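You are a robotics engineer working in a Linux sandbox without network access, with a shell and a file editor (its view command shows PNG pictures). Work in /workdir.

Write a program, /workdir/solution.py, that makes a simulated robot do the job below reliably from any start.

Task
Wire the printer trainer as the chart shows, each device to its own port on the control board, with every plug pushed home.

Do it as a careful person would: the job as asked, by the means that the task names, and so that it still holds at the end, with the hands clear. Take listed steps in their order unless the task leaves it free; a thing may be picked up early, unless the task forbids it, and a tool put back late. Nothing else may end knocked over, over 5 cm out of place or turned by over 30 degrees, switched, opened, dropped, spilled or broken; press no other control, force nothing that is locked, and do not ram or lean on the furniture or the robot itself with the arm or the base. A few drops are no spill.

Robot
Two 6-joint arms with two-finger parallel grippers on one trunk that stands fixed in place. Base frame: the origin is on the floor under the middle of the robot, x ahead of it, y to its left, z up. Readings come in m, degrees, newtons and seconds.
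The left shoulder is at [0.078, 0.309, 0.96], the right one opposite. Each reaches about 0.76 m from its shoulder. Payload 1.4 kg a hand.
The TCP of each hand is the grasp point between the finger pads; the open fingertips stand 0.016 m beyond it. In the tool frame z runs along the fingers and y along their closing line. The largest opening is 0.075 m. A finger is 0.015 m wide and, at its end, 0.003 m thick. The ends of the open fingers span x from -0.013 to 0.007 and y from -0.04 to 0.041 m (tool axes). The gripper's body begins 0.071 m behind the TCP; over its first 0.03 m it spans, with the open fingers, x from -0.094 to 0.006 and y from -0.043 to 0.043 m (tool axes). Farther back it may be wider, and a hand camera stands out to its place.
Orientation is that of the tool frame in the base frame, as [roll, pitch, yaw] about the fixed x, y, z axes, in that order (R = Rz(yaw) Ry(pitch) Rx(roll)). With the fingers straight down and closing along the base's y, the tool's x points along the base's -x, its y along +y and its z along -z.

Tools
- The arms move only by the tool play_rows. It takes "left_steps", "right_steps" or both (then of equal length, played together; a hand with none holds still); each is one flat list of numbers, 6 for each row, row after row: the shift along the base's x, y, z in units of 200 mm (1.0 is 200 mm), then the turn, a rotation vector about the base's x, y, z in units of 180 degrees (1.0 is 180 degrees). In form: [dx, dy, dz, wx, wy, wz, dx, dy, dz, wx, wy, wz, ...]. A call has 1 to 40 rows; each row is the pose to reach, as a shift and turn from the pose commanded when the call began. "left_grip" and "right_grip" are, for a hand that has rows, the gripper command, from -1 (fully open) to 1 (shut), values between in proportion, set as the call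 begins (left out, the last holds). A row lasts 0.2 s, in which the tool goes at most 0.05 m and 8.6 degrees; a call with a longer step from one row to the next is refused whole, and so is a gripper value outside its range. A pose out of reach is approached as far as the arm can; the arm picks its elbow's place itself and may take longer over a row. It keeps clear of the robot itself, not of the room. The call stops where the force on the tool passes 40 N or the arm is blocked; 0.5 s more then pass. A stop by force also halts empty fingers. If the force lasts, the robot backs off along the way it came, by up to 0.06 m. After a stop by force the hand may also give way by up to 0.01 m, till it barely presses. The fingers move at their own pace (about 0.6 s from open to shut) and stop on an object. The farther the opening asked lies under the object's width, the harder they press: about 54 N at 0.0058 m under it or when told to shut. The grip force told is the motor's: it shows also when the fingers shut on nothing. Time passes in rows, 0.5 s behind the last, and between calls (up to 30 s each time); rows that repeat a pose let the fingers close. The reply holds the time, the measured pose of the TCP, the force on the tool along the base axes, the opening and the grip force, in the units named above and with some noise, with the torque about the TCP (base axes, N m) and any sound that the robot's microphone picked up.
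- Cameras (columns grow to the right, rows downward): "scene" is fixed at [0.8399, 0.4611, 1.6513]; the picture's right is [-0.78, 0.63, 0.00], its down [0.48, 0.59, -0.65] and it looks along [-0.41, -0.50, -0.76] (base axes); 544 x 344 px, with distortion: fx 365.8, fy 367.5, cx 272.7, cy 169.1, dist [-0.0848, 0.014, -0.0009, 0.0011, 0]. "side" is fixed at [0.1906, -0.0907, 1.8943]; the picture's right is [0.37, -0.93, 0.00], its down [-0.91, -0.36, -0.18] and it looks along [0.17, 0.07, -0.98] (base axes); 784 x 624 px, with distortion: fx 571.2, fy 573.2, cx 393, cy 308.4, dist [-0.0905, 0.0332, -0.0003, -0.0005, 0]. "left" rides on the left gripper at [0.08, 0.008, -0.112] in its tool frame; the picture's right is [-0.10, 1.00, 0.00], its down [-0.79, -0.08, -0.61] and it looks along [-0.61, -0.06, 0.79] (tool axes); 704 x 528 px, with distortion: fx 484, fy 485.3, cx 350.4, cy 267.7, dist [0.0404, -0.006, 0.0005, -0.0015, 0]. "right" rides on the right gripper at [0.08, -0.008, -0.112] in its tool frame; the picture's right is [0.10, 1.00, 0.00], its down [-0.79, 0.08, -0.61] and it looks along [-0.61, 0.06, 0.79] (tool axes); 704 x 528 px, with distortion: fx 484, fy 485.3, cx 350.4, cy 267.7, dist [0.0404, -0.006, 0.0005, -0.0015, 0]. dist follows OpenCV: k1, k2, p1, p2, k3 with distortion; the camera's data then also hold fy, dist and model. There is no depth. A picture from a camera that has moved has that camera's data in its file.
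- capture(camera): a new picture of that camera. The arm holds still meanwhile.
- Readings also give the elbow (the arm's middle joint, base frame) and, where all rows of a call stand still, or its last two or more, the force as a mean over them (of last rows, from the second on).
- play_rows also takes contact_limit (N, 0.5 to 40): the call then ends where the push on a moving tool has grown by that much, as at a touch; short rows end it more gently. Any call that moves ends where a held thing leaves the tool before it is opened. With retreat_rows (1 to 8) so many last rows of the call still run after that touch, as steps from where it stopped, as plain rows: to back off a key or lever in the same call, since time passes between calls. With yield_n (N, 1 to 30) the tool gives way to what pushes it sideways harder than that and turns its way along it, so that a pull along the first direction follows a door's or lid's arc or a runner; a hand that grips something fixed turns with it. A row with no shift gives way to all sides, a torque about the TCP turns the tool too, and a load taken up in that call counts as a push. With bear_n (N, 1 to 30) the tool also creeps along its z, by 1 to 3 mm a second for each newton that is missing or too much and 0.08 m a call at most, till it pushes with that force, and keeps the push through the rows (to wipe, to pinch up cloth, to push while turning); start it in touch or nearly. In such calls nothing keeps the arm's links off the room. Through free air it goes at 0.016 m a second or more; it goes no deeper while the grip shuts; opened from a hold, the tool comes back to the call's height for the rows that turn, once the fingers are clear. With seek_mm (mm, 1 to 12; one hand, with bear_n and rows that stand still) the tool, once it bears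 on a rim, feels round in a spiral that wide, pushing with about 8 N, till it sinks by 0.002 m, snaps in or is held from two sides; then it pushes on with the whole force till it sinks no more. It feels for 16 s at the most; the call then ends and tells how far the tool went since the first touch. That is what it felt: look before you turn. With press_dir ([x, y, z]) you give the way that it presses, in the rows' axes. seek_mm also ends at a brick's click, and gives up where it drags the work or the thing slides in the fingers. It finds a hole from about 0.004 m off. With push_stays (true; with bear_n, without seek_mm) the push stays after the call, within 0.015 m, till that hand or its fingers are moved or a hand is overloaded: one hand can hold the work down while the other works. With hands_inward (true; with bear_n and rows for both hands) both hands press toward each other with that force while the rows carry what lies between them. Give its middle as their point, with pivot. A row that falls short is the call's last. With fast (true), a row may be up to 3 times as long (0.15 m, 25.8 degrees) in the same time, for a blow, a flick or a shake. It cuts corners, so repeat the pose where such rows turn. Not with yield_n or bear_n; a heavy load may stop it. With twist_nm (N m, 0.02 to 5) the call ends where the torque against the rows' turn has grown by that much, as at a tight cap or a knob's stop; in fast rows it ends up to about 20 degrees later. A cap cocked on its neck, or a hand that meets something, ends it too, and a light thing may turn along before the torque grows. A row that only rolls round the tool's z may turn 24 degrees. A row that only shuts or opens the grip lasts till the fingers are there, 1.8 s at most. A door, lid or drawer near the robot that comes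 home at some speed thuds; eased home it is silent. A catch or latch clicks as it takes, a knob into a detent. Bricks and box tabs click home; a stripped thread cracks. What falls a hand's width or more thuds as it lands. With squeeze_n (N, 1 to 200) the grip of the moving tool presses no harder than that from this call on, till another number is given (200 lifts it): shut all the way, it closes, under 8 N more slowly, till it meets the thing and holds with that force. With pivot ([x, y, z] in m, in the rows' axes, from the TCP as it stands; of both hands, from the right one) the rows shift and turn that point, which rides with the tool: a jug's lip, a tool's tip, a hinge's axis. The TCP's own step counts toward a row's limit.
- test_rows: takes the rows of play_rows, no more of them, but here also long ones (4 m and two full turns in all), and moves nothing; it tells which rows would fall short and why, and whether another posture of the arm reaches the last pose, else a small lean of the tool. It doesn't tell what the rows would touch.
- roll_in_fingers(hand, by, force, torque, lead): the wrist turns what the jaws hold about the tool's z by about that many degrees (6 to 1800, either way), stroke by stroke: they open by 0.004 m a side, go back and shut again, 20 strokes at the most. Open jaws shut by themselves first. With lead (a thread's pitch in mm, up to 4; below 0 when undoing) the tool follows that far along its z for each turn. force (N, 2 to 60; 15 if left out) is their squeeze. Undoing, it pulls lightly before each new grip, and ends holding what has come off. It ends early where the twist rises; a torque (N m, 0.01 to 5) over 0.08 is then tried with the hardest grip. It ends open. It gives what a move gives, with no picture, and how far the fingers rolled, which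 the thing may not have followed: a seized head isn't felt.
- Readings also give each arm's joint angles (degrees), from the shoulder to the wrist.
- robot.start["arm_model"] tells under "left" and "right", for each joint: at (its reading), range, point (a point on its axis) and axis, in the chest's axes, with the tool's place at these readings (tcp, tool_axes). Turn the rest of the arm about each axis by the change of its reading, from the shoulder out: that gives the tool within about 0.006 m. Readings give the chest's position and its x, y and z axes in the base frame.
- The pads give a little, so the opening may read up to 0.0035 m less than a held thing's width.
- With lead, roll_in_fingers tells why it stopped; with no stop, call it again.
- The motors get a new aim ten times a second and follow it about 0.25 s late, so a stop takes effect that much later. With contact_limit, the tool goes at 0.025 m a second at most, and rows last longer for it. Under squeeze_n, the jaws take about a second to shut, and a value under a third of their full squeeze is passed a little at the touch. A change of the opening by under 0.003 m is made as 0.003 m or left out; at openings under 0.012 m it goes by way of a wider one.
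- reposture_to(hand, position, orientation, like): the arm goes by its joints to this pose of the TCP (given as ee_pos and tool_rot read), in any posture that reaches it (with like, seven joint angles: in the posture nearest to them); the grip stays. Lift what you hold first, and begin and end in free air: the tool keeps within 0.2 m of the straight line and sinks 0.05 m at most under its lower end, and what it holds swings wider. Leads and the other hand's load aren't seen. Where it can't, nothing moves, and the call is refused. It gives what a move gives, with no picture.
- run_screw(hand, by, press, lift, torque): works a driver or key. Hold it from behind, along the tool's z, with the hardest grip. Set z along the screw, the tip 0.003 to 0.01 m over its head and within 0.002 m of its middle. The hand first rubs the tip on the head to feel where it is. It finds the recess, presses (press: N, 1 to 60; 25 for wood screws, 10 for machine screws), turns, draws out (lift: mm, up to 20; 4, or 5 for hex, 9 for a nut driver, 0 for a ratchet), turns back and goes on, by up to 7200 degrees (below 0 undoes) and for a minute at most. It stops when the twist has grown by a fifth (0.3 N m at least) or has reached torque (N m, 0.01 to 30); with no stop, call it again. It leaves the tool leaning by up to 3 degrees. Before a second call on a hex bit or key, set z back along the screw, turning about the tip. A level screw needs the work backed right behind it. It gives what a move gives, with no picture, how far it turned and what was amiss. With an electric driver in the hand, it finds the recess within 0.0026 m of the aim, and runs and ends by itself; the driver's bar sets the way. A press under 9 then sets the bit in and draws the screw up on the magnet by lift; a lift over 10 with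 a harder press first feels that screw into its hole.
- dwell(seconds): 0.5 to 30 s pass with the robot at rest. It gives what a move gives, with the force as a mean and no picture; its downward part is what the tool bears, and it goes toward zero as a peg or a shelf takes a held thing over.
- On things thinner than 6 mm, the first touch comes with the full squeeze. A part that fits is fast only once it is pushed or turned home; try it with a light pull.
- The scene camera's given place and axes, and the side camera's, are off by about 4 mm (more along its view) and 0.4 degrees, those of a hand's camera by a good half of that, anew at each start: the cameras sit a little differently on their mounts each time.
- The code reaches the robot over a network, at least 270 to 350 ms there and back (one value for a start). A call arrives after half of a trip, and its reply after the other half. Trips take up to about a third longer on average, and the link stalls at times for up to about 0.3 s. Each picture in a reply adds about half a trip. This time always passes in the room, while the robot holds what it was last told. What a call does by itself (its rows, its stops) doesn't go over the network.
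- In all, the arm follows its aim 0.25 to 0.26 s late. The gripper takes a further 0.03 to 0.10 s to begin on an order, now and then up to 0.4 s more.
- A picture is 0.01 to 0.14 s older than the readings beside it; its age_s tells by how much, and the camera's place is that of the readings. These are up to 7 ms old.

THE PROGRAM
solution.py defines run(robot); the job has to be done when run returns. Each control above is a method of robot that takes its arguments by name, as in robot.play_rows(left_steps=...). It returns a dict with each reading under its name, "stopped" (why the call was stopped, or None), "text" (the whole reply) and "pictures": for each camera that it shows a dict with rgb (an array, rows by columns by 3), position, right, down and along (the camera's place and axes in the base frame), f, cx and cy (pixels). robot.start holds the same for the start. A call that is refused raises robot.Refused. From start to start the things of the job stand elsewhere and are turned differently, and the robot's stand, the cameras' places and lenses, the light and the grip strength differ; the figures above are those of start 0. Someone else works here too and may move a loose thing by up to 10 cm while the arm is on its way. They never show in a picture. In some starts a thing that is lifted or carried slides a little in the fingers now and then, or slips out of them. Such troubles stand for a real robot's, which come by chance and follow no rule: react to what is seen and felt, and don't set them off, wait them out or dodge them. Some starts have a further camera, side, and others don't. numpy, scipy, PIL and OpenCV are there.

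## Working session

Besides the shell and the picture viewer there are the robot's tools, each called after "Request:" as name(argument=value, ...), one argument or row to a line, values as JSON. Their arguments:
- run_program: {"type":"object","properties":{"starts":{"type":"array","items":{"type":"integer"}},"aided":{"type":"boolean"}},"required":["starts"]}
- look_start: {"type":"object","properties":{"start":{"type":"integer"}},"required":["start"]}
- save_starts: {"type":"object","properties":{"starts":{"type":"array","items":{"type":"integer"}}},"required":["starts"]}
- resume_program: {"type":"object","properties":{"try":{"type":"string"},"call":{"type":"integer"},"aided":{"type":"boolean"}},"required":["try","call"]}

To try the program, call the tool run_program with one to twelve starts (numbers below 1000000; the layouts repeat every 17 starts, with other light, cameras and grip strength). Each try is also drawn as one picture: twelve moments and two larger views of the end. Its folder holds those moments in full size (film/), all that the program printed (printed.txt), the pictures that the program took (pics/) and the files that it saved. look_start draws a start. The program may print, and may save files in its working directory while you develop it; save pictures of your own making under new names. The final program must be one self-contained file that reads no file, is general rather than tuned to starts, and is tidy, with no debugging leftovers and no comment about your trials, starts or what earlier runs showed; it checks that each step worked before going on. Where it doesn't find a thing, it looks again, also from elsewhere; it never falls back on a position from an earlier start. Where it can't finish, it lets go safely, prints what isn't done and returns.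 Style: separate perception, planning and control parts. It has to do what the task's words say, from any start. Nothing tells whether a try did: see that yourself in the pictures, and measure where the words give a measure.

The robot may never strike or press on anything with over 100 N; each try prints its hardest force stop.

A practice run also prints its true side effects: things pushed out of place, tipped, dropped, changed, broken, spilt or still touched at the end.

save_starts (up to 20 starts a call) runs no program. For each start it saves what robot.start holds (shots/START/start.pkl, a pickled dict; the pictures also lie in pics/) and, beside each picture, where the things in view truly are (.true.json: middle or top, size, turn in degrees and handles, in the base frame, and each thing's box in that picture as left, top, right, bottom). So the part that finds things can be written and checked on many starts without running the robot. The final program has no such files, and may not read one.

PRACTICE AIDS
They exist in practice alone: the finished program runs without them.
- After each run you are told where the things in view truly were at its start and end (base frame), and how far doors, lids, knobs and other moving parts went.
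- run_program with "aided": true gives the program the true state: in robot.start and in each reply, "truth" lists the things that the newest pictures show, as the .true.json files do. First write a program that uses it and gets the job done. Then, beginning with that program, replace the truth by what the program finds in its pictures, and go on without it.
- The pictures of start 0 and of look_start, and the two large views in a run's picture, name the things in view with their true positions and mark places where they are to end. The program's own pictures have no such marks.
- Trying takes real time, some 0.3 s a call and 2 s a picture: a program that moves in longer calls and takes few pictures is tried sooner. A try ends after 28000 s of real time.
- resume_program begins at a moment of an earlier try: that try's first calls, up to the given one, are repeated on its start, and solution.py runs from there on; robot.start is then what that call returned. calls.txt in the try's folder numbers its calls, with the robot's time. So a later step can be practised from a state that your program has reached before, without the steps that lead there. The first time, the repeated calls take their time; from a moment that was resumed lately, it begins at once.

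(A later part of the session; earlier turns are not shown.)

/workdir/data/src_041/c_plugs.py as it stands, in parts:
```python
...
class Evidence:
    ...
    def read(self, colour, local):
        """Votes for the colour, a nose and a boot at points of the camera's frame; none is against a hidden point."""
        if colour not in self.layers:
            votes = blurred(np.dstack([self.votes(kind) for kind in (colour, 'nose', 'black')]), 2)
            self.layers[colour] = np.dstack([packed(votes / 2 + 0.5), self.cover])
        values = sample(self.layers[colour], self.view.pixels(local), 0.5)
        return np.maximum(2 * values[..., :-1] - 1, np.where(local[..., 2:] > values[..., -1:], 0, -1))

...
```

```bash
cd /workdir; grep -n "^def \|^class \|^[A-Z_]* = " src/e_planning.py; sed -n '/^def plan_layout/,/^def [a-z_]*(.*$/p' src/e_planning.py; sed -n '/^def plan_rest/,/^class \|^def plan_[a-q]/p' src/e_planning.py; grep -n "CABLE_LENGTH =\|TABLE =\|HANGING_HEIGHT\|CARRYING_HEIGHT =\|FREE_HEIGHT =" src/*.py; ls runs/041_start84/pics | head -5; ls runs/041_start84/pics | wc -l; ls runs/041_start84/film
```

```text
6:PARTITION = -0.56  # the hands keep left of this y
7:STAND = np.array([0.14, 0.845])  # the robot's own stand reaches to this x and z of the base frame
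8:HAND_BULK = np.r_[grid(np.linspace(-94, 6, 6), np.linspace(-43, 43, 5), [-71]), grid([-94, 6], [-43, 0, 43], [-101]),
12:LOOKING_GAP = 13 * MM  # hides little of a picture and cannot pinch a cable
15:def finger_points(gap, heights, count):
22:def finger_sweep(opening, width):
27:class Room:
72:def tether(frames, anchor):
82:def bent(kinematics, q, places):
98:def plan_path(room, start, goal, height, gap):
131:VIEWPOINTS = grid(np.arange(-0.2, 0.21, 0.05), np.arange(-0.45, 0.46, 0.05), [0.14, 0.19],
135:def plan_view(room, blank, spots, earlier, posture, facing=UP):
164:def draw_spots(places, weights, count=100):
173:SEATING_COSTS = np.array([0.3, 0, 0.5, 1.5])
176:def pinched(colour, angle, sideways, bend=0):
181:def bends_away(hold, tools):
186:class Entry:
206:def plan_seat(room, hold, sockets, start, shunned=()):
220:def plan_sweep(room, hold, socket, seat):
229:def plan_tipping(room, hold, sockets, start):
240:class Wall:
263:def make_walls():
277:WALLS = make_walls()
280:def plan_pivot(room, hold, angle, start, socket, anchor, crowding, bias):
301:def relaying_cost(plug, sockets):
307:class Grasp:
319:class Outlook:
343:def hand_turns(frame):
350:def brushing(tools, gap, course):
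363:def plan_grasp(room, plug, course, outlook, crowding, bias, cable=None):
404:def plan_unplugging(room, socket, crowding, bias):
417:def cable_stretches(course):
426:class Rake:
433:def plan_rake(room, course, bias):
460:def plan_touch(room, hold, tool, anchor, crowding, bias):
477:def taking_cost(takers, spots, directions):
485:def plan_rest(room, hold, start, takers, sockets, anchor, crowding, bias):
515:def landing_spots(port, wide):
530:def plan_layout(room, goal, takers, device, wide, used, crowding):
def plan_layout(room, goal, takers, device, wide, used, crowding):
    """How to bring a plug near a posture so that its lead's other end comes to lie on the bare table.

    Gives postures from high up, where that end hangs free, down to over the goal; also the spot for that end.
    """
    kinematics, calibration, tool = room.calibration.kinematics, room.calibration, room.calibration.tool(goal)
    pinch = carry(tool, [PINCH])[0]
    spots, directions, tops, costs = landing_spots(pinch, wide)
    # The hanging end keeps to the side where the cable leaves the fingers.
    tops = tops * [1, 1, 0] + HANGING_HEIGHT * UP - 0.05 * unit(np.cross(tool[:3, 1], UP))
    places = np.linspace(tops, pinch + 45 * MM * UP, 10).reshape(-1, 3)
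    paths = start = np.tile(goal, (len(places), 1))
    for _ in range(2):
        misses = places - carry(calibration.tool(paths), [PINCH])[:, 0]
        paths = bent(kinematics, start, carry(kinematics.forward(paths), [PINCH])[:, 0] + misses @ calibration.place()[:3, :3].T)
    paths = paths.reshape(10, -1, 6)
    tools = calibration.tool(paths)
    costs += (taking_cost(takers, spots, directions) + 8 * norm(spots - device.mouth, axis=1)
              + 30 * norm(carry(tools[0], [PINCH])[:, 0] - tops, axis=1)
              + 3 * crowding(spots[:, None] + grid(*[np.arange(-24, 25, 8)] * 2, [-3]) * MM).mean(1)
              + (2 + 3 * wide) * (room.relief.clearance(spots, (12 + 10 * wide) * MM) < 0)
              + sum(2 * ramp(norm(spots - spot, axis=1), 0.045, 0) for spot in used))
    costs += np.where((room.arm_clear(paths) & (room.clearance(tools, LOOKING_GAP) > 0)).all(0), 0, np.inf)
    if not np.isfinite(costs).any():
        raise Setback('the lead cannot be laid out')
    return paths[:, costs.argmin()], spots[costs.argmin()]
def plan_rest(room, hold, start, takers, sockets, anchor, crowding, bias):
    """The tool's pose for laying a held plug where one of the takers (rooms) can grasp it well; else None."""
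    spots = grid(np.arange(-0.172, 0.17, 0.02), np.arange(-0.38, 0.39, 0.02), [0])
    floors = -room.relief.clearance(spots)
    flat = (-room.relief.clearance(spots, 16 * MM) < floors + 1 * MM) & (floors < BOARD[1, 2] + 1 * MM)
    spots = spots + (floors + PLUG_THICKNESS / 2 + 1 * MM)[:, None] * UP
    costs = (6 * norm(spots - start, axis=1) + 6 * np.min([norm(spots - socket.mouth, axis=1) for socket in sockets], 0)
             + 4 * crowding(spots[:, None] + grid(*[np.arange(-24, 25, 8)] * 2, [-4]) * MM).mean(1)
             + 2.5 * ramp(spots[:, 0], -0.12, -0.18) + 1.5 * ~within(spots, PLATE, 15 * MM) * within(spots, PLATE))
    index, directions = grid(np.flatnonzero(flat), np.arange(0, 360, 20) * DEG).T
    spots, costs, ways = spots[index.astype(int)], costs[index.astype(int)], level(directions)
    if anchor is None:
        loop = spots[:, None] + grid([-0.1, -0.17], [-0.045, 0.045], [0]) @ np.swapaxes(about(2, directions), 1, 2)
        costs += (3 * ~within(loop, TABLE) + 0.8 * within(loop, PLATE) + 3 * (room.relief.clearance(loop, 0.02) < -0.07)).sum(1)
    else:
        costs += 1 - (ways * unit(spots - anchor.mouth)).sum(1)
    lean = np.clip(np.sign(hold.angle) * np.pi / 2 - hold.angle, -35 * DEG, 25 * DEG)
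    tools = pose(spots, hand_turn(directions + np.pi * (hold.angle > 0), lean)) @ pose(-hold.middle)
    costs += room.strain(tools) + bias(tools) + tether(tools @ hold.frame(), anchor)
    usable = np.argsort(costs)[:min(np.isfinite(costs).sum(), 3500)]
    if not len(usable):
        return None
    tools, spots, directions = tools[usable], spots[usable], directions[usable]
    solid = Plug(hold.colour, hold.frame()).solid()
    lift = 1 * MM - np.minimum(room.clearance(tools, 28 * MM), room.relief.clearance(carry(tools, solid)).min(1))
    costs = costs[usable] + 150 * np.maximum(lift, 0)
    costs += taking_cost(takers, spots, directions)
    return shifted(tools[costs.argmin()], max(lift[costs.argmin()], 0) * UP)


def landing_spots(port, wide):
    """Where a lead's hanging end may be let down: spots, its directions there, where it is to hang first, and costs.

    A lead that still has its bend folds up as it comes down.  Any other pushes its end away, which needs a wide berth.
    """
    if wide:
        directions = np.pi + np.array([-85, -70, -55, 55, 70, 85]) * DEG
        spots = port * [1, 1, 0] + 0.2 * level(directions) + 7 * MM * UP
        return spots, directions, spots + 0.05 * level(directions), 3 * ramp(spots[:, 0], -0.13, -0.18)
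    spots = grid(np.array([-175, -190, -155]) * MM, port[1] + np.array([-60, -20, 20, 60]) * MM, [7 * MM])
    asides = spots[:, 1] - port[1]
    return (spots, np.pi - np.sign(asides) * 65 * DEG, spots + [-0.013, 0, 0] + np.outer(0.3 * asides, [0, 1, 0]),
            (abs(asides) < 0.03) + 30 * abs(spots[:, 0] + 0.175))


def plan_layout(room, goal, takers, device, wide, used, crowding):
src/a_models.py:114:TABLE = np.array([[-220, -570, -30], [420, 570, 0]]) * MM
src/e_planning.py:69:FREE_HEIGHT, CARRYING_HEIGHT, HANGING_HEIGHT = 0.16, 0.125, 0.33
src/e_planning.py:539:    tops = tops * [1, 1, 0] + HANGING_HEIGHT * UP - 0.05 * unit(np.cross(tool[:3, 1], UP))
src/g_task.py:500:        arm.travel(self.relief(), path[0], HANGING_HEIGHT, hold=5)
000_left.json
000_left.png
000_right.json
000_right.png
000_scene.json
1994
00_0s.png
01_153s.png
02_477s.png
03_1008s.png
04_1537s.png
05_2326s.png
06_3524s.png
07_4351s.png
08_5371s.png
09_6614s.png
10_8573s.png
11_10174s.png
```

```bash
cd /workdir; cat src/f_control.py
```

```text
# ======================================================================================= CONTROL

STIFFNESS = np.array([80, 80, 80, 10, 10, 10.0])  # N m / rad
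GEAR_SAG = np.array([0.05, 0.05, 0.03, 0.45, 0.45, 0.45]) * DEG  # per N m; the readings do not show it
FRICTION_LAG = np.array([0.35, 1.55, 0.9, 0.75, 0.95, 0.87]) * DEG
WRIST_LEVER, WRIST_RATE = 0.22, 190.0  # m from the fingertips; N / m there
FULL_OPENING = 75 * MM


class Arm:
    """One arm, moved along joint paths with its friction and softness allowed for."""

    def __init__(self, robot, hand):
        self.robot, self.hand = robot, hand
        self.kinematics = Kinematics(robot.start, hand)
        self.heard = ''
        self.read(robot.start)
        self.command, self.adrift = self.q.copy(), True  # adrift: the robot's own command may differ from it
        self.lag = np.array([-FRICTION_LAG, FRICTION_LAG])
        self.blank = View(robot.start['pictures'][hand])
        self.mount = inv(self.kinematics.forward(self.q)) @ self.blank.pose
        self.blank.mask_hand(self.mount, LOOKING_GAP)
        self.calibration = None
        self.whites = []
        self.correction = np.zeros(6)

    def read(self, reply):
        turn = Rotation.from_euler('xyz', reply[self.hand + '_tool_rot'], degrees=True).as_matrix()
        joints = self.kinematics.posture(reply[self.hand + '_joint angles'])
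        solved = self.kinematics.inverse(pose(reply[self.hand + '_ee_pos'], turn))
        self.q = (joints + solved) / 2 if abs(solved - joints).max() < 0.3 * DEG else joints
        self.gap = reply[self.hand + '_finger_gap']
        self.force = np.array(reply[self.hand + '_ft_force'])
        self.heard += str(reply.get('heard', ''))

    def driven(self):
        return np.clip((self.command - self.q) / (0.6 * FRICTION_LAG), -1, 1)

    def sagged(self):
        """The joints' readings less what the gears give under the hand's push."""
        lead = self.command - self.q
        return self.q - GEAR_SAG * STIFFNESS * (lead - np.clip(lead, *self.lag))

    def tool(self):
        return nudged(self.calibration.tool(self.sagged(), self.driven()), self.correction)

    def posture(self, tool):
        q = self.calibration.posture(nudged(tool, -self.correction), margin=0)
        if np.isnan(q).any():
            raise Setback('a pose is out of reach')
        return q

    def capture(self):
        reply = self.robot.capture(camera=self.hand)
        self.heard += str(reply.get('heard', ''))
        view = View(reply['pictures'][self.hand])
        self.q = self.kinematics.inverse(view.pose @ inv(self.mount))
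        return view

    def look(self, scene, hold=None):
        """Takes a picture, learns from it where the hand truly is, and gives its evidence."""
        view, mount = self.capture(), self.calibration.mount()
        view.mask_hand(mount, self.gap)
        clear = view.clear
        if hold is not None:
            view.clear = clear & ~view.outline([Plug(hold.colour, hold.frame()).solid()], mount, 10)
        view.registered = self.calibration.update(view, self.sagged(), self.driven(), TrainerEdges(scene))
        view.clear, view.tool = clear, view.pose @ inv(self.calibration.mount())
        self.correction = offset(view.tool, self.calibration.tool(self.sagged(), self.driven()))
        white = plate_white(view) if view.registered else None
        if white is not None:
            self.whites.append(white)
        return Evidence(view, np.median(self.whites, 0) if self.whites else np.percentile(view.rgb, 95, (0, 1)), scene)

    def play(self, commands, opening=None, hold=0, **options):
        """Sends joint commands as rows."""
        low, high = self.kinematics.limits
        rows = [self.command]
        for goal in np.clip(np.reshape(commands, (-1, 6)), low + 0.3 * DEG, high - 0.3 * DEG):
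            step = offset(*self.kinematics.forward(np.array([goal, rows[-1]])))
            count = 1 + int(max(norm(step[:3]) / 0.046, norm(step[3:]) / 0.14, abs(goal - rows[-1]).max() / 0.2))
            rows += list(np.linspace(rows[-1], goal, count + 1)[1:])
        rows = np.array(rows[1:] + rows[-1:] * hold)
        if opening is not None:
            options[self.hand + '_grip'] = float(np.clip(1 - 2 * opening / FULL_OPENING, -1, 1))
        for part in np.array_split(rows, (len(rows) - 1) // 40 + 1):
            steps = offset(self.kinematics.forward(part), self.kinematics.forward(self.command))
            options[self.hand + '_steps'] = (steps / np.repeat([0.2, np.pi], 3)).ravel().tolist()
            reply = self.robot.play_rows(**options)
            self.read(reply)
            self.command = part[-1]
            if reply['stopped'] or any('out of reach' in key for key in reply):
                self.command, self.adrift = self.q.copy(), True
                raise Setback(f'the {self.hand} arm was stopped')

    def with_lag(self, path):
        """Commands that lead each joint by its friction, and the way each joint ends up moving."""
        commands, at, way = [], self.q, np.zeros(6)
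        for q in path:
            moves = abs(q - at) > 0.12 * DEG
            way, at = np.where(moves, np.sign(q - at), way), np.where(moves, q, at)
            commands.append(at + np.where(way > 0, self.lag[1], self.lag[0]) * abs(way))
        return np.array(commands), way

    def follow(self, path, hold=2, **options):
        """Moves along joint postures through free air, and notes the lag that each joint showed."""
        start = self.q
        commands, way = self.with_lag(path)
        self.play(commands, hold=hold, **options)
        lag = self.command - self.q
        if hold and abs(lag).max() > 7 * DEG:
            self.command, self.adrift = self.q.copy(), True
            self.restate()
            raise Setback(f'the {self.hand} arm is held back')
        if self.adrift:
            return self.restate()
        for j in np.flatnonzero((hold > 0) & (way != 0) & (abs(self.q - start) > 0.4 * DEG)):
            self.lag[int(way[j] > 0), j] = way[j] * np.clip(way[j] * lag[j], 0.4 * FRICTION_LAG[j], 1.8 * FRICTION_LAG[j])

    def restate(self):
        """Gives the robot the command as a pose, where rows only ever tell changes."""
        tool = self.kinematics.forward(self.command)
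        try:
            self.read(self.robot.reposture_to(
                hand=self.hand, position=tool[:3, 3].tolist(), like=self.kinematics.readings(self.command).tolist(),
                orientation=Rotation.from_matrix(tool[:3, :3]).as_euler('xyz', degrees=True).tolist()))
            self.adrift = False
        except self.robot.Refused:
            pass  # it is tried again after the next move

    def travel(self, relief, goal, height, **options):
        """Moves over everything to a posture or a tool pose; friction alone can stop a move, so it tries twice."""
        self.correction = np.zeros(6)
        goal, room = goal if goal.ndim == 1 else self.posture(goal), Room(self.calibration, relief)
        with suppress(Setback):
            return self.follow(plan_path(room, self.q, goal, height, self.gap), **options)
        self.follow(plan_path(room, self.q, goal, height, self.gap), **options)

    def line(self, goal, step=8 * MM, **options):
        """Moves the tool straight to a pose, by this much a row."""
        start = self.tool()
        change = offset(goal, start)
        count = 1 + int(max(norm(change[:3]) / step, norm(change[3:]) / (6 * step)))
        self.follow(self.posture(nudged(start, np.outer(np.arange(1, count + 1) / count, change))), **options)

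    def rise(self, by, step=8 * MM, **options):
        """Lifts the hand straight up, however it has to tilt for that."""
        count = 1 + int(by / step)
        start = (self.kinematics.forward(self.q) @ pose(PINCH))[:3, 3]
        places = start + np.outer(np.arange(1, count + 1) / count, by * UP)
        self.follow(bent(self.kinematics, np.tile(self.q, (count, 1)), places), **options)

    def relax(self):
        """Takes the lead out of the command, so that no joint creeps on."""
        self.play(self.q + 0.3 * np.clip(self.command - self.q, -FRICTION_LAG, FRICTION_LAG))

    def landing(self, point, place):
        """Turns of the shoulder and the two wrist joints that bring a point of the tool to a place."""
        q = self.q.copy()
        for _ in range(3):
            at = carry(nudged(self.calibration.tool(q, self.driven()), self.correction), [point])[0]
            q[[1, 3, 4]] += np.linalg.solve(self.kinematics.jacobian(q, point)[:3, [1, 3, 4]], place - at)
        return q - self.q

    def line_up(self, point, place, tolerance):
        """Trims the wrist until a dip of the shoulder alone lands a point of the tool on a place.

        The big joints stick and jump by millimetres; the wrist's short levers make finer steps.
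        """
        for _ in range(3):
            change = self.landing(point, place) * [0, 0, 0, 1, 1, 0]
            change *= abs(change) * WRIST_LEVER > tolerance
            if not change.any():
                break
            way, goal = np.sign(change), self.q + change
            lead = np.where(way > 0, self.lag[1], self.lag[0]) * abs(way)
            rest = np.where(way != 0, goal + 0.4 * lead, self.command)
            self.play([np.where(way != 0, goal + lead, rest)] * 4 + [rest])
            for j in np.flatnonzero(way):
                self.lag[int(way[j] > 0), j] += 0.6 * np.clip(goal[j] - self.q[j], -0.3 * DEG, 0.3 * DEG)

    def lower(self, point, place, tolerance, beyond=0.0):
        """Brings a point of the tool exactly down on a place a few millimetres below it, aiming beyond by an angle."""
        self.line_up(point, place, tolerance)
        command = self.command.copy()
        command[1] = self.q[1] + self.lag[1, 1]
        for _ in range(3):
            dip = self.landing(point, place)[1]
            if dip + beyond / 3 < 0.15 * DEG:
                break
            command[1] += dip + beyond
            self.play(np.linspace(self.command, command, 4)[1:], hold=2)

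    def leads(self, q, point, forces):
        """How far the command must lead postures for a point of the tool to push with these forces."""
        forces = np.asarray(forces) @ self.calibration.place()[:3, :3].T
        return (forces[..., None, :] @ self.kinematics.jacobian(q, point)[..., :3, :])[..., 0, :] * (1 / STIFFNESS + GEAR_SAG)

    def shove(self, tools, point, forces):
        """Moves through tool poses while a point of the tool pushes with a force, or one for each."""
        postures, sag = self.posture(tools), self.q - self.sagged()
        self.play(self.with_lag(postures + sag)[0] - sag + self.leads(postures, point, forces), hold=2)

    def sink(self, by):
        """Aims straight down by this much; tells whether something bore the hand well short of that."""
        tools = shifted(np.tile(self.tool(), (6, 1, 1)), np.outer(np.arange(1, 7) / 6, -by * UP))
        self.shove(tools, PINCH, 0 * UP)
        return self.tool()[2, 3] - tools[-1, 2, 3] > 6 * MM

    def unload(self):
        """Stops pushing."""
        with suppress(Setback):
            self.play(self.q)

    def jaws(self, opening, squeeze=200, hold=3):
        self.play([], opening=opening, hold=hold, squeeze_n=squeeze)

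    def press(self, q, point, forces):
        """Makes a point of the tool push with one force after the other, from where it was at posture q.

        The shoulder keeps the point down where the other joints, in giving way, would lift it.
        """
        leads, climbs = self.leads(q, point, forces), self.kinematics.jacobian(q, point)[2]
        rises = (leads - np.clip(leads, *self.lag) * [1, 0, 1, 1, 1, 1]) @ climbs
        leads[:, 1] += self.lag[1, 1] - np.maximum(rises + 3.5 * MM, 0) / climbs[1]
        self.play(q + leads, hold=1)

    def hears(self, sound):
        """Whether the sound has been heard since it was last asked for."""
        heard, self.heard = sound in self.heard, self.heard.replace(sound, '')
        return heard
```

View /workdir/runs/041_start90/film.png

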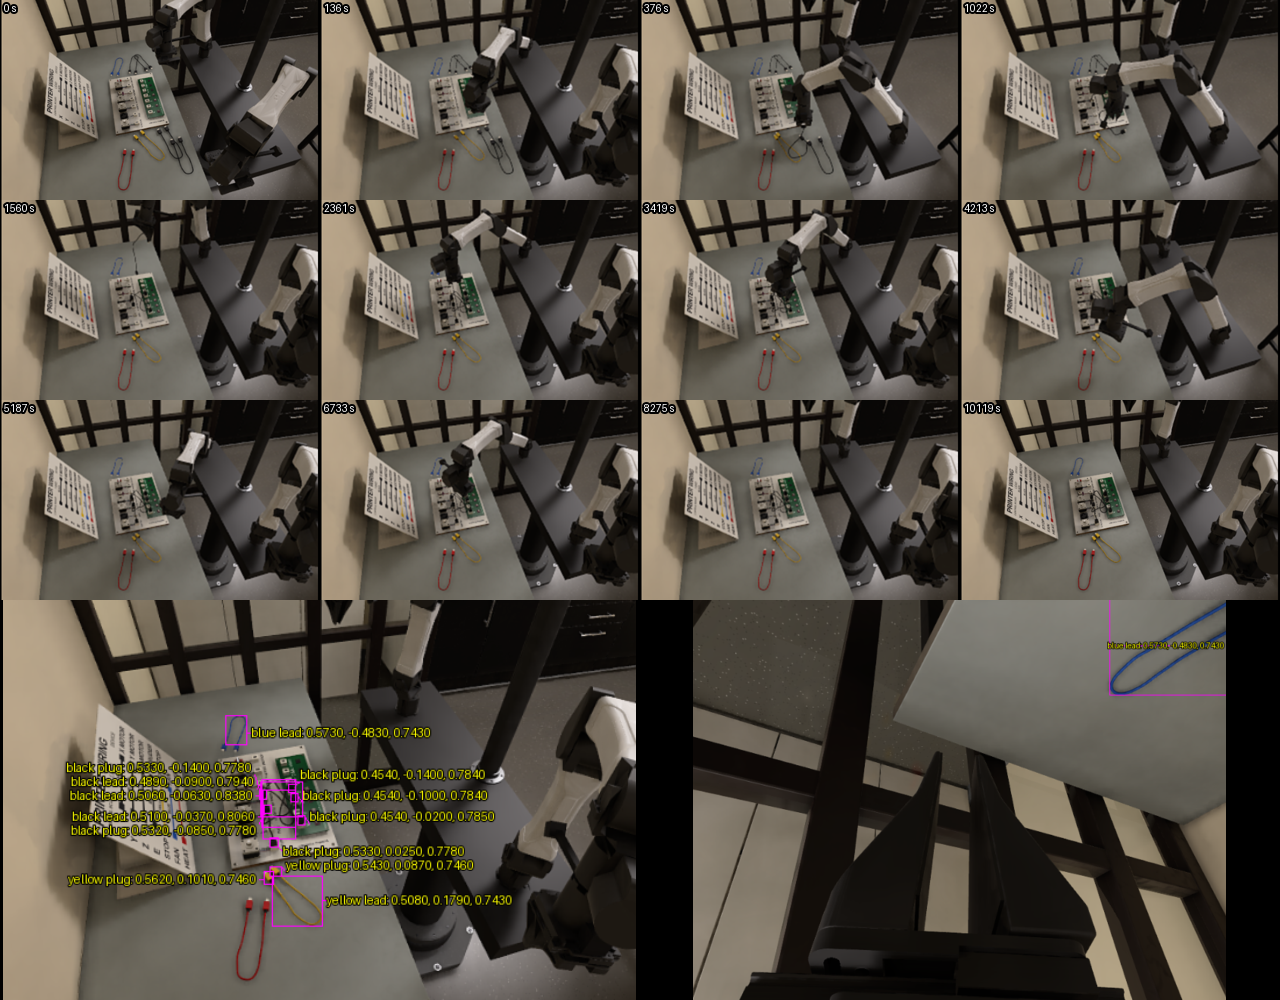

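```bash
cd /workdir; cat > dev/sheet41.py <<'E'
import sys, glob, os, cv2, numpy as np
run, t0, t1, out = sys.argv[1], float(sys.argv[2]), float(sys.argv[3]), sys.argv[4]
calls = [l.split() for l in open(f'runs/{run}/calls.txt')]
caps = [(int(c[0]), float(c[1])) for c in calls if c[3] == 'capture']
pics = sorted([p for p in glob.glob(f'runs/{run}/pics/*.png')], key=lambda p: int(os.path.basename(p).split('_')[0]))
num = {int(os.path.basename(p).split('_')[0]): p for p in pics}
print(len(caps), len(pics), [os.path.basename(p) for p in pics[3:9]], caps[:4])
bycall = all(c in num for c, t in caps[:20])
sel = [(c, t, num.get(c if bycall else i + 1)) for i, (c, t) in enumerate(caps) if t0 <= t <= t1]
sel = [s for s in sel if s[2]]
tiles = []
for c, t, p in sel[:48]:
    im = cv2.resize(cv2.imread(p), (256, 192), interpolation=cv2.INTER_AREA)
    im = np.clip((im / 255.) ** 0.7 * 255, 0, 255).astype(np.uint8)
    cv2.putText(im, f'{c} {t:.0f}s {os.path.basename(p)[:-4]}', (2, 12), 0, 0.42, (0, 255, 255), 1)
    tiles.append(im)
while len(tiles) % 7: tiles.append(0 * tiles[0])
cv2.imwrite(out, np.vstack([np.hstack(tiles[i:i + 7]) for i in range(0, len(tiles), 7)]))
print(len(sel))
E
python dev/sheet41.py 041_start90 1020 1480 pics/s90.png; python dev/sheet41.py 041_start84 3400 3900 pics/s84.png; grep -n "CABLE_LENGTH" src/a_models.py; sed -n 60,130p src/e_planning.py; sed -n 458,484p src/e_planning.py; sed -n 100,125p src/a_models.py
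```

```text
1021 1025 ['000_side.png', '005_right.png', '008_right.png', '011_right.png', '013_right.png', '020_left.png'] [(4, 7.3), (6, 11.8), (8, 20.5), (10, 25.1)]
5
993 997 ['000_side.png', '005_right.png', '008_right.png', '011_right.png', '014_right.png', '021_left.png'] [(4, 8.5), (6, 16.1), (8, 22.1), (10, 29.2)]
8
176:CABLE_LENGTH, CABLE_RADIUS = 0.33, 2 * MM
    def hidden(self, tools, points):
        """Whether something stands between the hand's camera and each point."""
        ways = unit((tools @ self.calibration.mount())[:, :3, 3] - points)
        line = points[:, None] + ways[:, None] * np.arange(24, 80, 5)[:, None] * MM
        return self.relief.clearance(line, 4 * MM).min(1) < 0


# ---------------------------------------------------------------------------------------- paths

FREE_HEIGHT, CARRYING_HEIGHT, HANGING_HEIGHT = 0.16, 0.125, 0.33


def tether(frames, anchor):
    """Cost of carrying a plug to these poses while the anchor socket holds its lead's other end."""
    if anchor is None:
        return 0
    bend = 30 * MM
    ends, root = (plug_tail(frame) - bend * frame[..., :3, 2] for frame in (frames, seated(anchor)))
    span = norm(ends - root + (CARRYING_HEIGHT - plug_middle(frames)[..., 2:]) * UP, axis=-1) + 2 * bend
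    return np.where(span < CABLE_LENGTH - 15 * MM, 2.5 * ramp(span, CABLE_LENGTH - 65 * MM, CABLE_LENGTH - 15 * MM), np.inf)


def bent(kinematics, q, places):
    """Postures near q with the pinch at these places; the tool tilts only where a joint has no more travel."""
    low, high = kinematics.limits + [[2 * DEG], [-2 * DEG]]
    low[2] = LEAST_ELBOW
    goal, weights = pose(places, kinematics.forward(q)[:, :3, :3]), np.repeat([1, 0.04], 3)
    for _ in range(12):
        miss = offset(goal, kinematics.forward(q) @ pose(PINCH)) * weights
        slope, free = kinematics.jacobian(q, PINCH) * weights[:, None], np.ones(q.shape, bool)
        for _ in range(2):
            moving = np.swapaxes(slope, 1, 2) * free[..., None]
            step = np.linalg.solve(moving @ np.swapaxes(moving, 1, 2) + 1e-5 * np.eye(6), moving @ miss[..., None])[..., 0]
            free &= ~((q <= low) & (step < 0) | (q >= high) & (step > 0))
        q = np.clip(q + step / np.maximum(abs(step).max(1, keepdims=True) / 0.25, 1), low, high)
    return q


def plan_path(room, start, goal, height, gap):
    """Postures that lead straight up to a height, across, and straight down to the goal."""
    kinematics, trainer = room.calibration.kinematics, room.calibration.place()
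    ends = (kinematics.forward(np.array([start, goal])) @ pose(PINCH))[:, :3, 3]
    middle = carry(inv(trainer), ends).mean(0)
    options = []
    for extra, detour in ((0, 0), (0, 0.08), (0.04, 0.04), (0.04, 0.16), (0.1, 0.1), (0.1, 0.24)):
        tops = np.maximum(ends, [-9, -9, TABLE_HEIGHT + height + extra])
        places, progress = [], []
        for end, top, part in zip(ends, tops, (0, 1)):
            count = int(np.ceil((top - end)[2] / 0.022))
            places.append(np.linspace(end, top, count + 1)[1:])
            progress.append(np.full(count, part))
        count = 1 + int(max(norm(tops[1] - tops[0]) / 0.036, abs(goal - start).max() / 0.11))
        parts = np.arange(1, count + 1) / count
        aside = trainer[:3, :3] @ unit(([-0.3, 0, 0] - middle) * [1, 1, 0]) * detour
        across = tops[0] + np.outer(parts, tops[1] - tops[0]) + np.outer(np.sin(parts * np.pi), aside)
        places = np.r_[places[0], across, places[1][-2::-1]]
        progress = np.r_[progress[0], parts, progress[1][1:]]
        path = bent(kinematics, start + np.outer(progress, goal - start), places)
        crossing = path[(progress > 0) & (progress < 1)]
        free = (room.clearance(room.calibration.tool(crossing), gap) * room.arm_clear(crossing)).min() if count > 1 else 1
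        options.append((free, path))
        if free > 0.03:
            break
    free, path = max(options, key=lambda option: option[0])
    if free <= 0:
        raise Setback('there is no clear way for the hand')
    return np.r_[path[abs(path - goal).max(1) > 0.3 * DEG], [goal]]


# ---------------------------------------------------------------------------------------- views

# ---------------------------------------------------------------------------------------- places to set a plug down

def plan_touch(room, hold, tool, anchor, crowding, bias):
    """The tool's pose, turned as it is, with the held plug's nose on a bare flat spot nearby; also the spot's height."""
    tip = carry(tool, [hold.tip()])[0]
    spots = grid(np.arange(-0.2, 0.15, 0.008), np.arange(-0.32, 0.32, 0.008), [0])
    spots[:, 2] = -room.relief.clearance(spots)
    rings = spots[:, None] + np.concatenate([level(np.arange(8) * np.pi / 4) * radius for radius in (6 * MM, 14 * MM)])
    bare = (abs(room.relief.clearance(rings)).max(1) < 1 * MM) & (~within(spots, PLATE) | (spots[:, 0] < 0))
    spots, rings = spots[bare], rings[bare]
    tools = shifted(pose(spots - tip) @ tool, 1 * MM * UP)
    fingers = carry(tools, finger_points(hold.width(), FINGERTIPS, 4))[..., 2].min(1) - spots[:, 2]
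    costs = room.strain(tools) + 12 * norm(spots - tip, axis=1) + 5 * crowding(rings + 2 * MM * UP).mean(1) + bias(tools)
    costs += tether(tools @ hold.frame(), anchor) + np.where(room.clearance(tools, hold.width()) > fingers - 1 * MM, 0, np.inf)
    if not np.isfinite(costs).any():
        raise Setback('there is no bare spot to gauge the plug on')
    return tools[costs.argmin()], spots[costs.argmin(), 2]


def taking_cost(takers, spots, directions):
    """How hard it is for the best of the takers (rooms) to grasp plugs that lie on the spots, noses toward the directions."""
    headings = directions + np.pi + np.array([[-20], [0], [20]]) * DEG
    grasps = pose(spots + 2 * MM * UP, hand_turn(headings, 5 * DEG)) @ pose(-PINCH)
    costs = [np.minimum(taker.strain(grasps) + 9 * (taker.clearance(grasps, 32 * MM) < -2 * MM), 1.5).sum(0) for taker in takers]
    return 2 * np.min(costs, 0) if takers else 0


    return np.stack([np.cos(direction), np.sin(direction), 0 * direction], -1)


def bearing(vector):
    return np.arctan2(vector[..., 1], vector[..., 0])


def ramp(value, zero, one):
    return np.clip((value - zero) / (one - zero), 0, 1)


# ---------------------------------------------------------------------------------------- trainer

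TABLE_HEIGHT = 0.74
TABLE = np.array([[-220, -570, -30], [420, 570, 0]]) * MM
PLATE = np.array([[-135, -200, 0], [135, 200, 12]]) * MM
BOARD = np.array([[-125.1, -150, 12], [-35.05, 150, 22.1]]) * MM
MOTOR = np.array([[60, -21, 12], [102.5, 21, 47]]) * MM  # behind a socket at y = 0
SWITCH = np.array([[71, -177, 12], [83, -153, 26]]) * MM  # of the end stop
PORTS = ['X', 'Y', 'Z', 'E', 'STOP', 'FAN', 'HEAT']
DEVICES = ['Z MOTOR', 'FAN', 'X MOTOR', 'EXTRUDER', 'HEATER', 'Y MOTOR', 'END STOP']
CHART = [('X', 'X MOTOR', 'black'), ('Y', 'Y MOTOR', 'black'), ('Z', 'Z MOTOR', 'black'),
         ('E', 'EXTRUDER', 'black'), ('STOP', 'END STOP', 'yellow'), ('FAN', 'FAN', 'blue'),
         ('HEAT', 'HEATER', 'red')]
WIDER = {'black': 4.05 * MM, 'yellow': 0, 'blue': 0, 'red': 0}  # four pins against two
```

View /workdir/pics/s90.png

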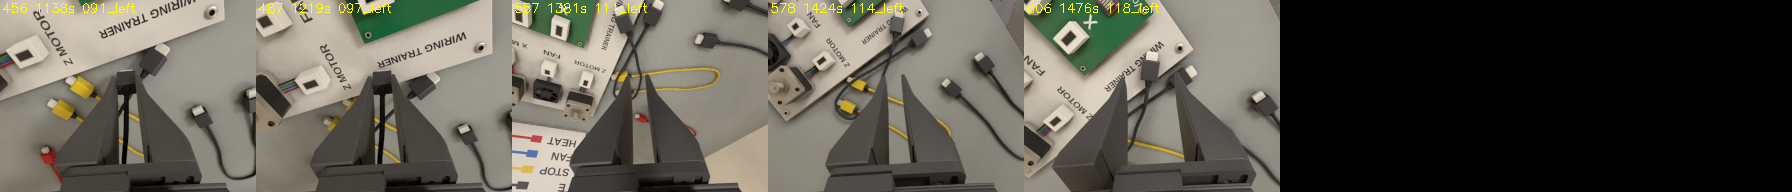

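View /workdir/pics/s84.png

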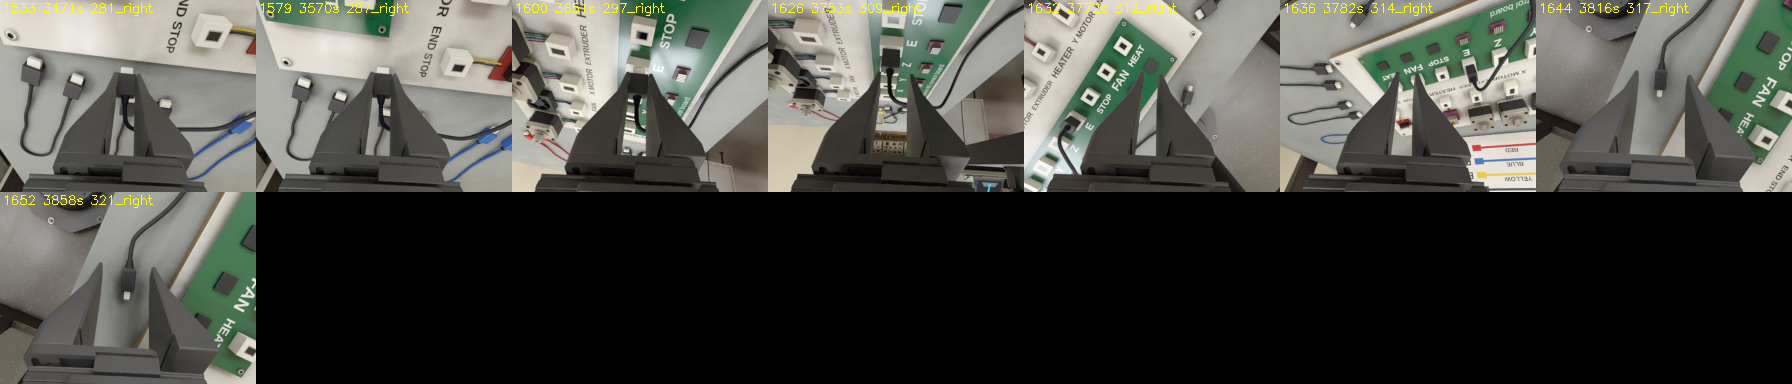

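```bash
cd /workdir; python - <<'E'
s=open('dev/sheet41.py').read()
s=s.replace("sel = [(c, t, num.get(c if bycall else i + 1)) for i, (c, t) in enumerate(caps) if t0 <= t <= t1]","pp=[p for p in pics if not os.path.basename(p).startswith('000_')]\nsel = [(c, t, pp[i]) for i, (c, t) in enumerate(caps) if t0 <= t <= t1]")
open('dev/sheet41.py','w').write(s)
E
python dev/sheet41.py 041_start90 1020 1500 pics/s90.png; python dev/sheet41.py 041_start84 3400 3950 pics/s84.png
```

```text
1021 1025 ['000_side.png', '005_right.png', '008_right.png', '011_right.png', '013_right.png', '020_left.png'] [(4, 7.3), (6, 11.8), (8, 20.5), (10, 25.1)]
38
993 997 ['000_side.png', '005_right.png', '008_right.png', '011_right.png', '014_right.png', '021_left.png'] [(4, 8.5), (6, 16.1), (8, 22.1), (10, 29.2)]
55
```

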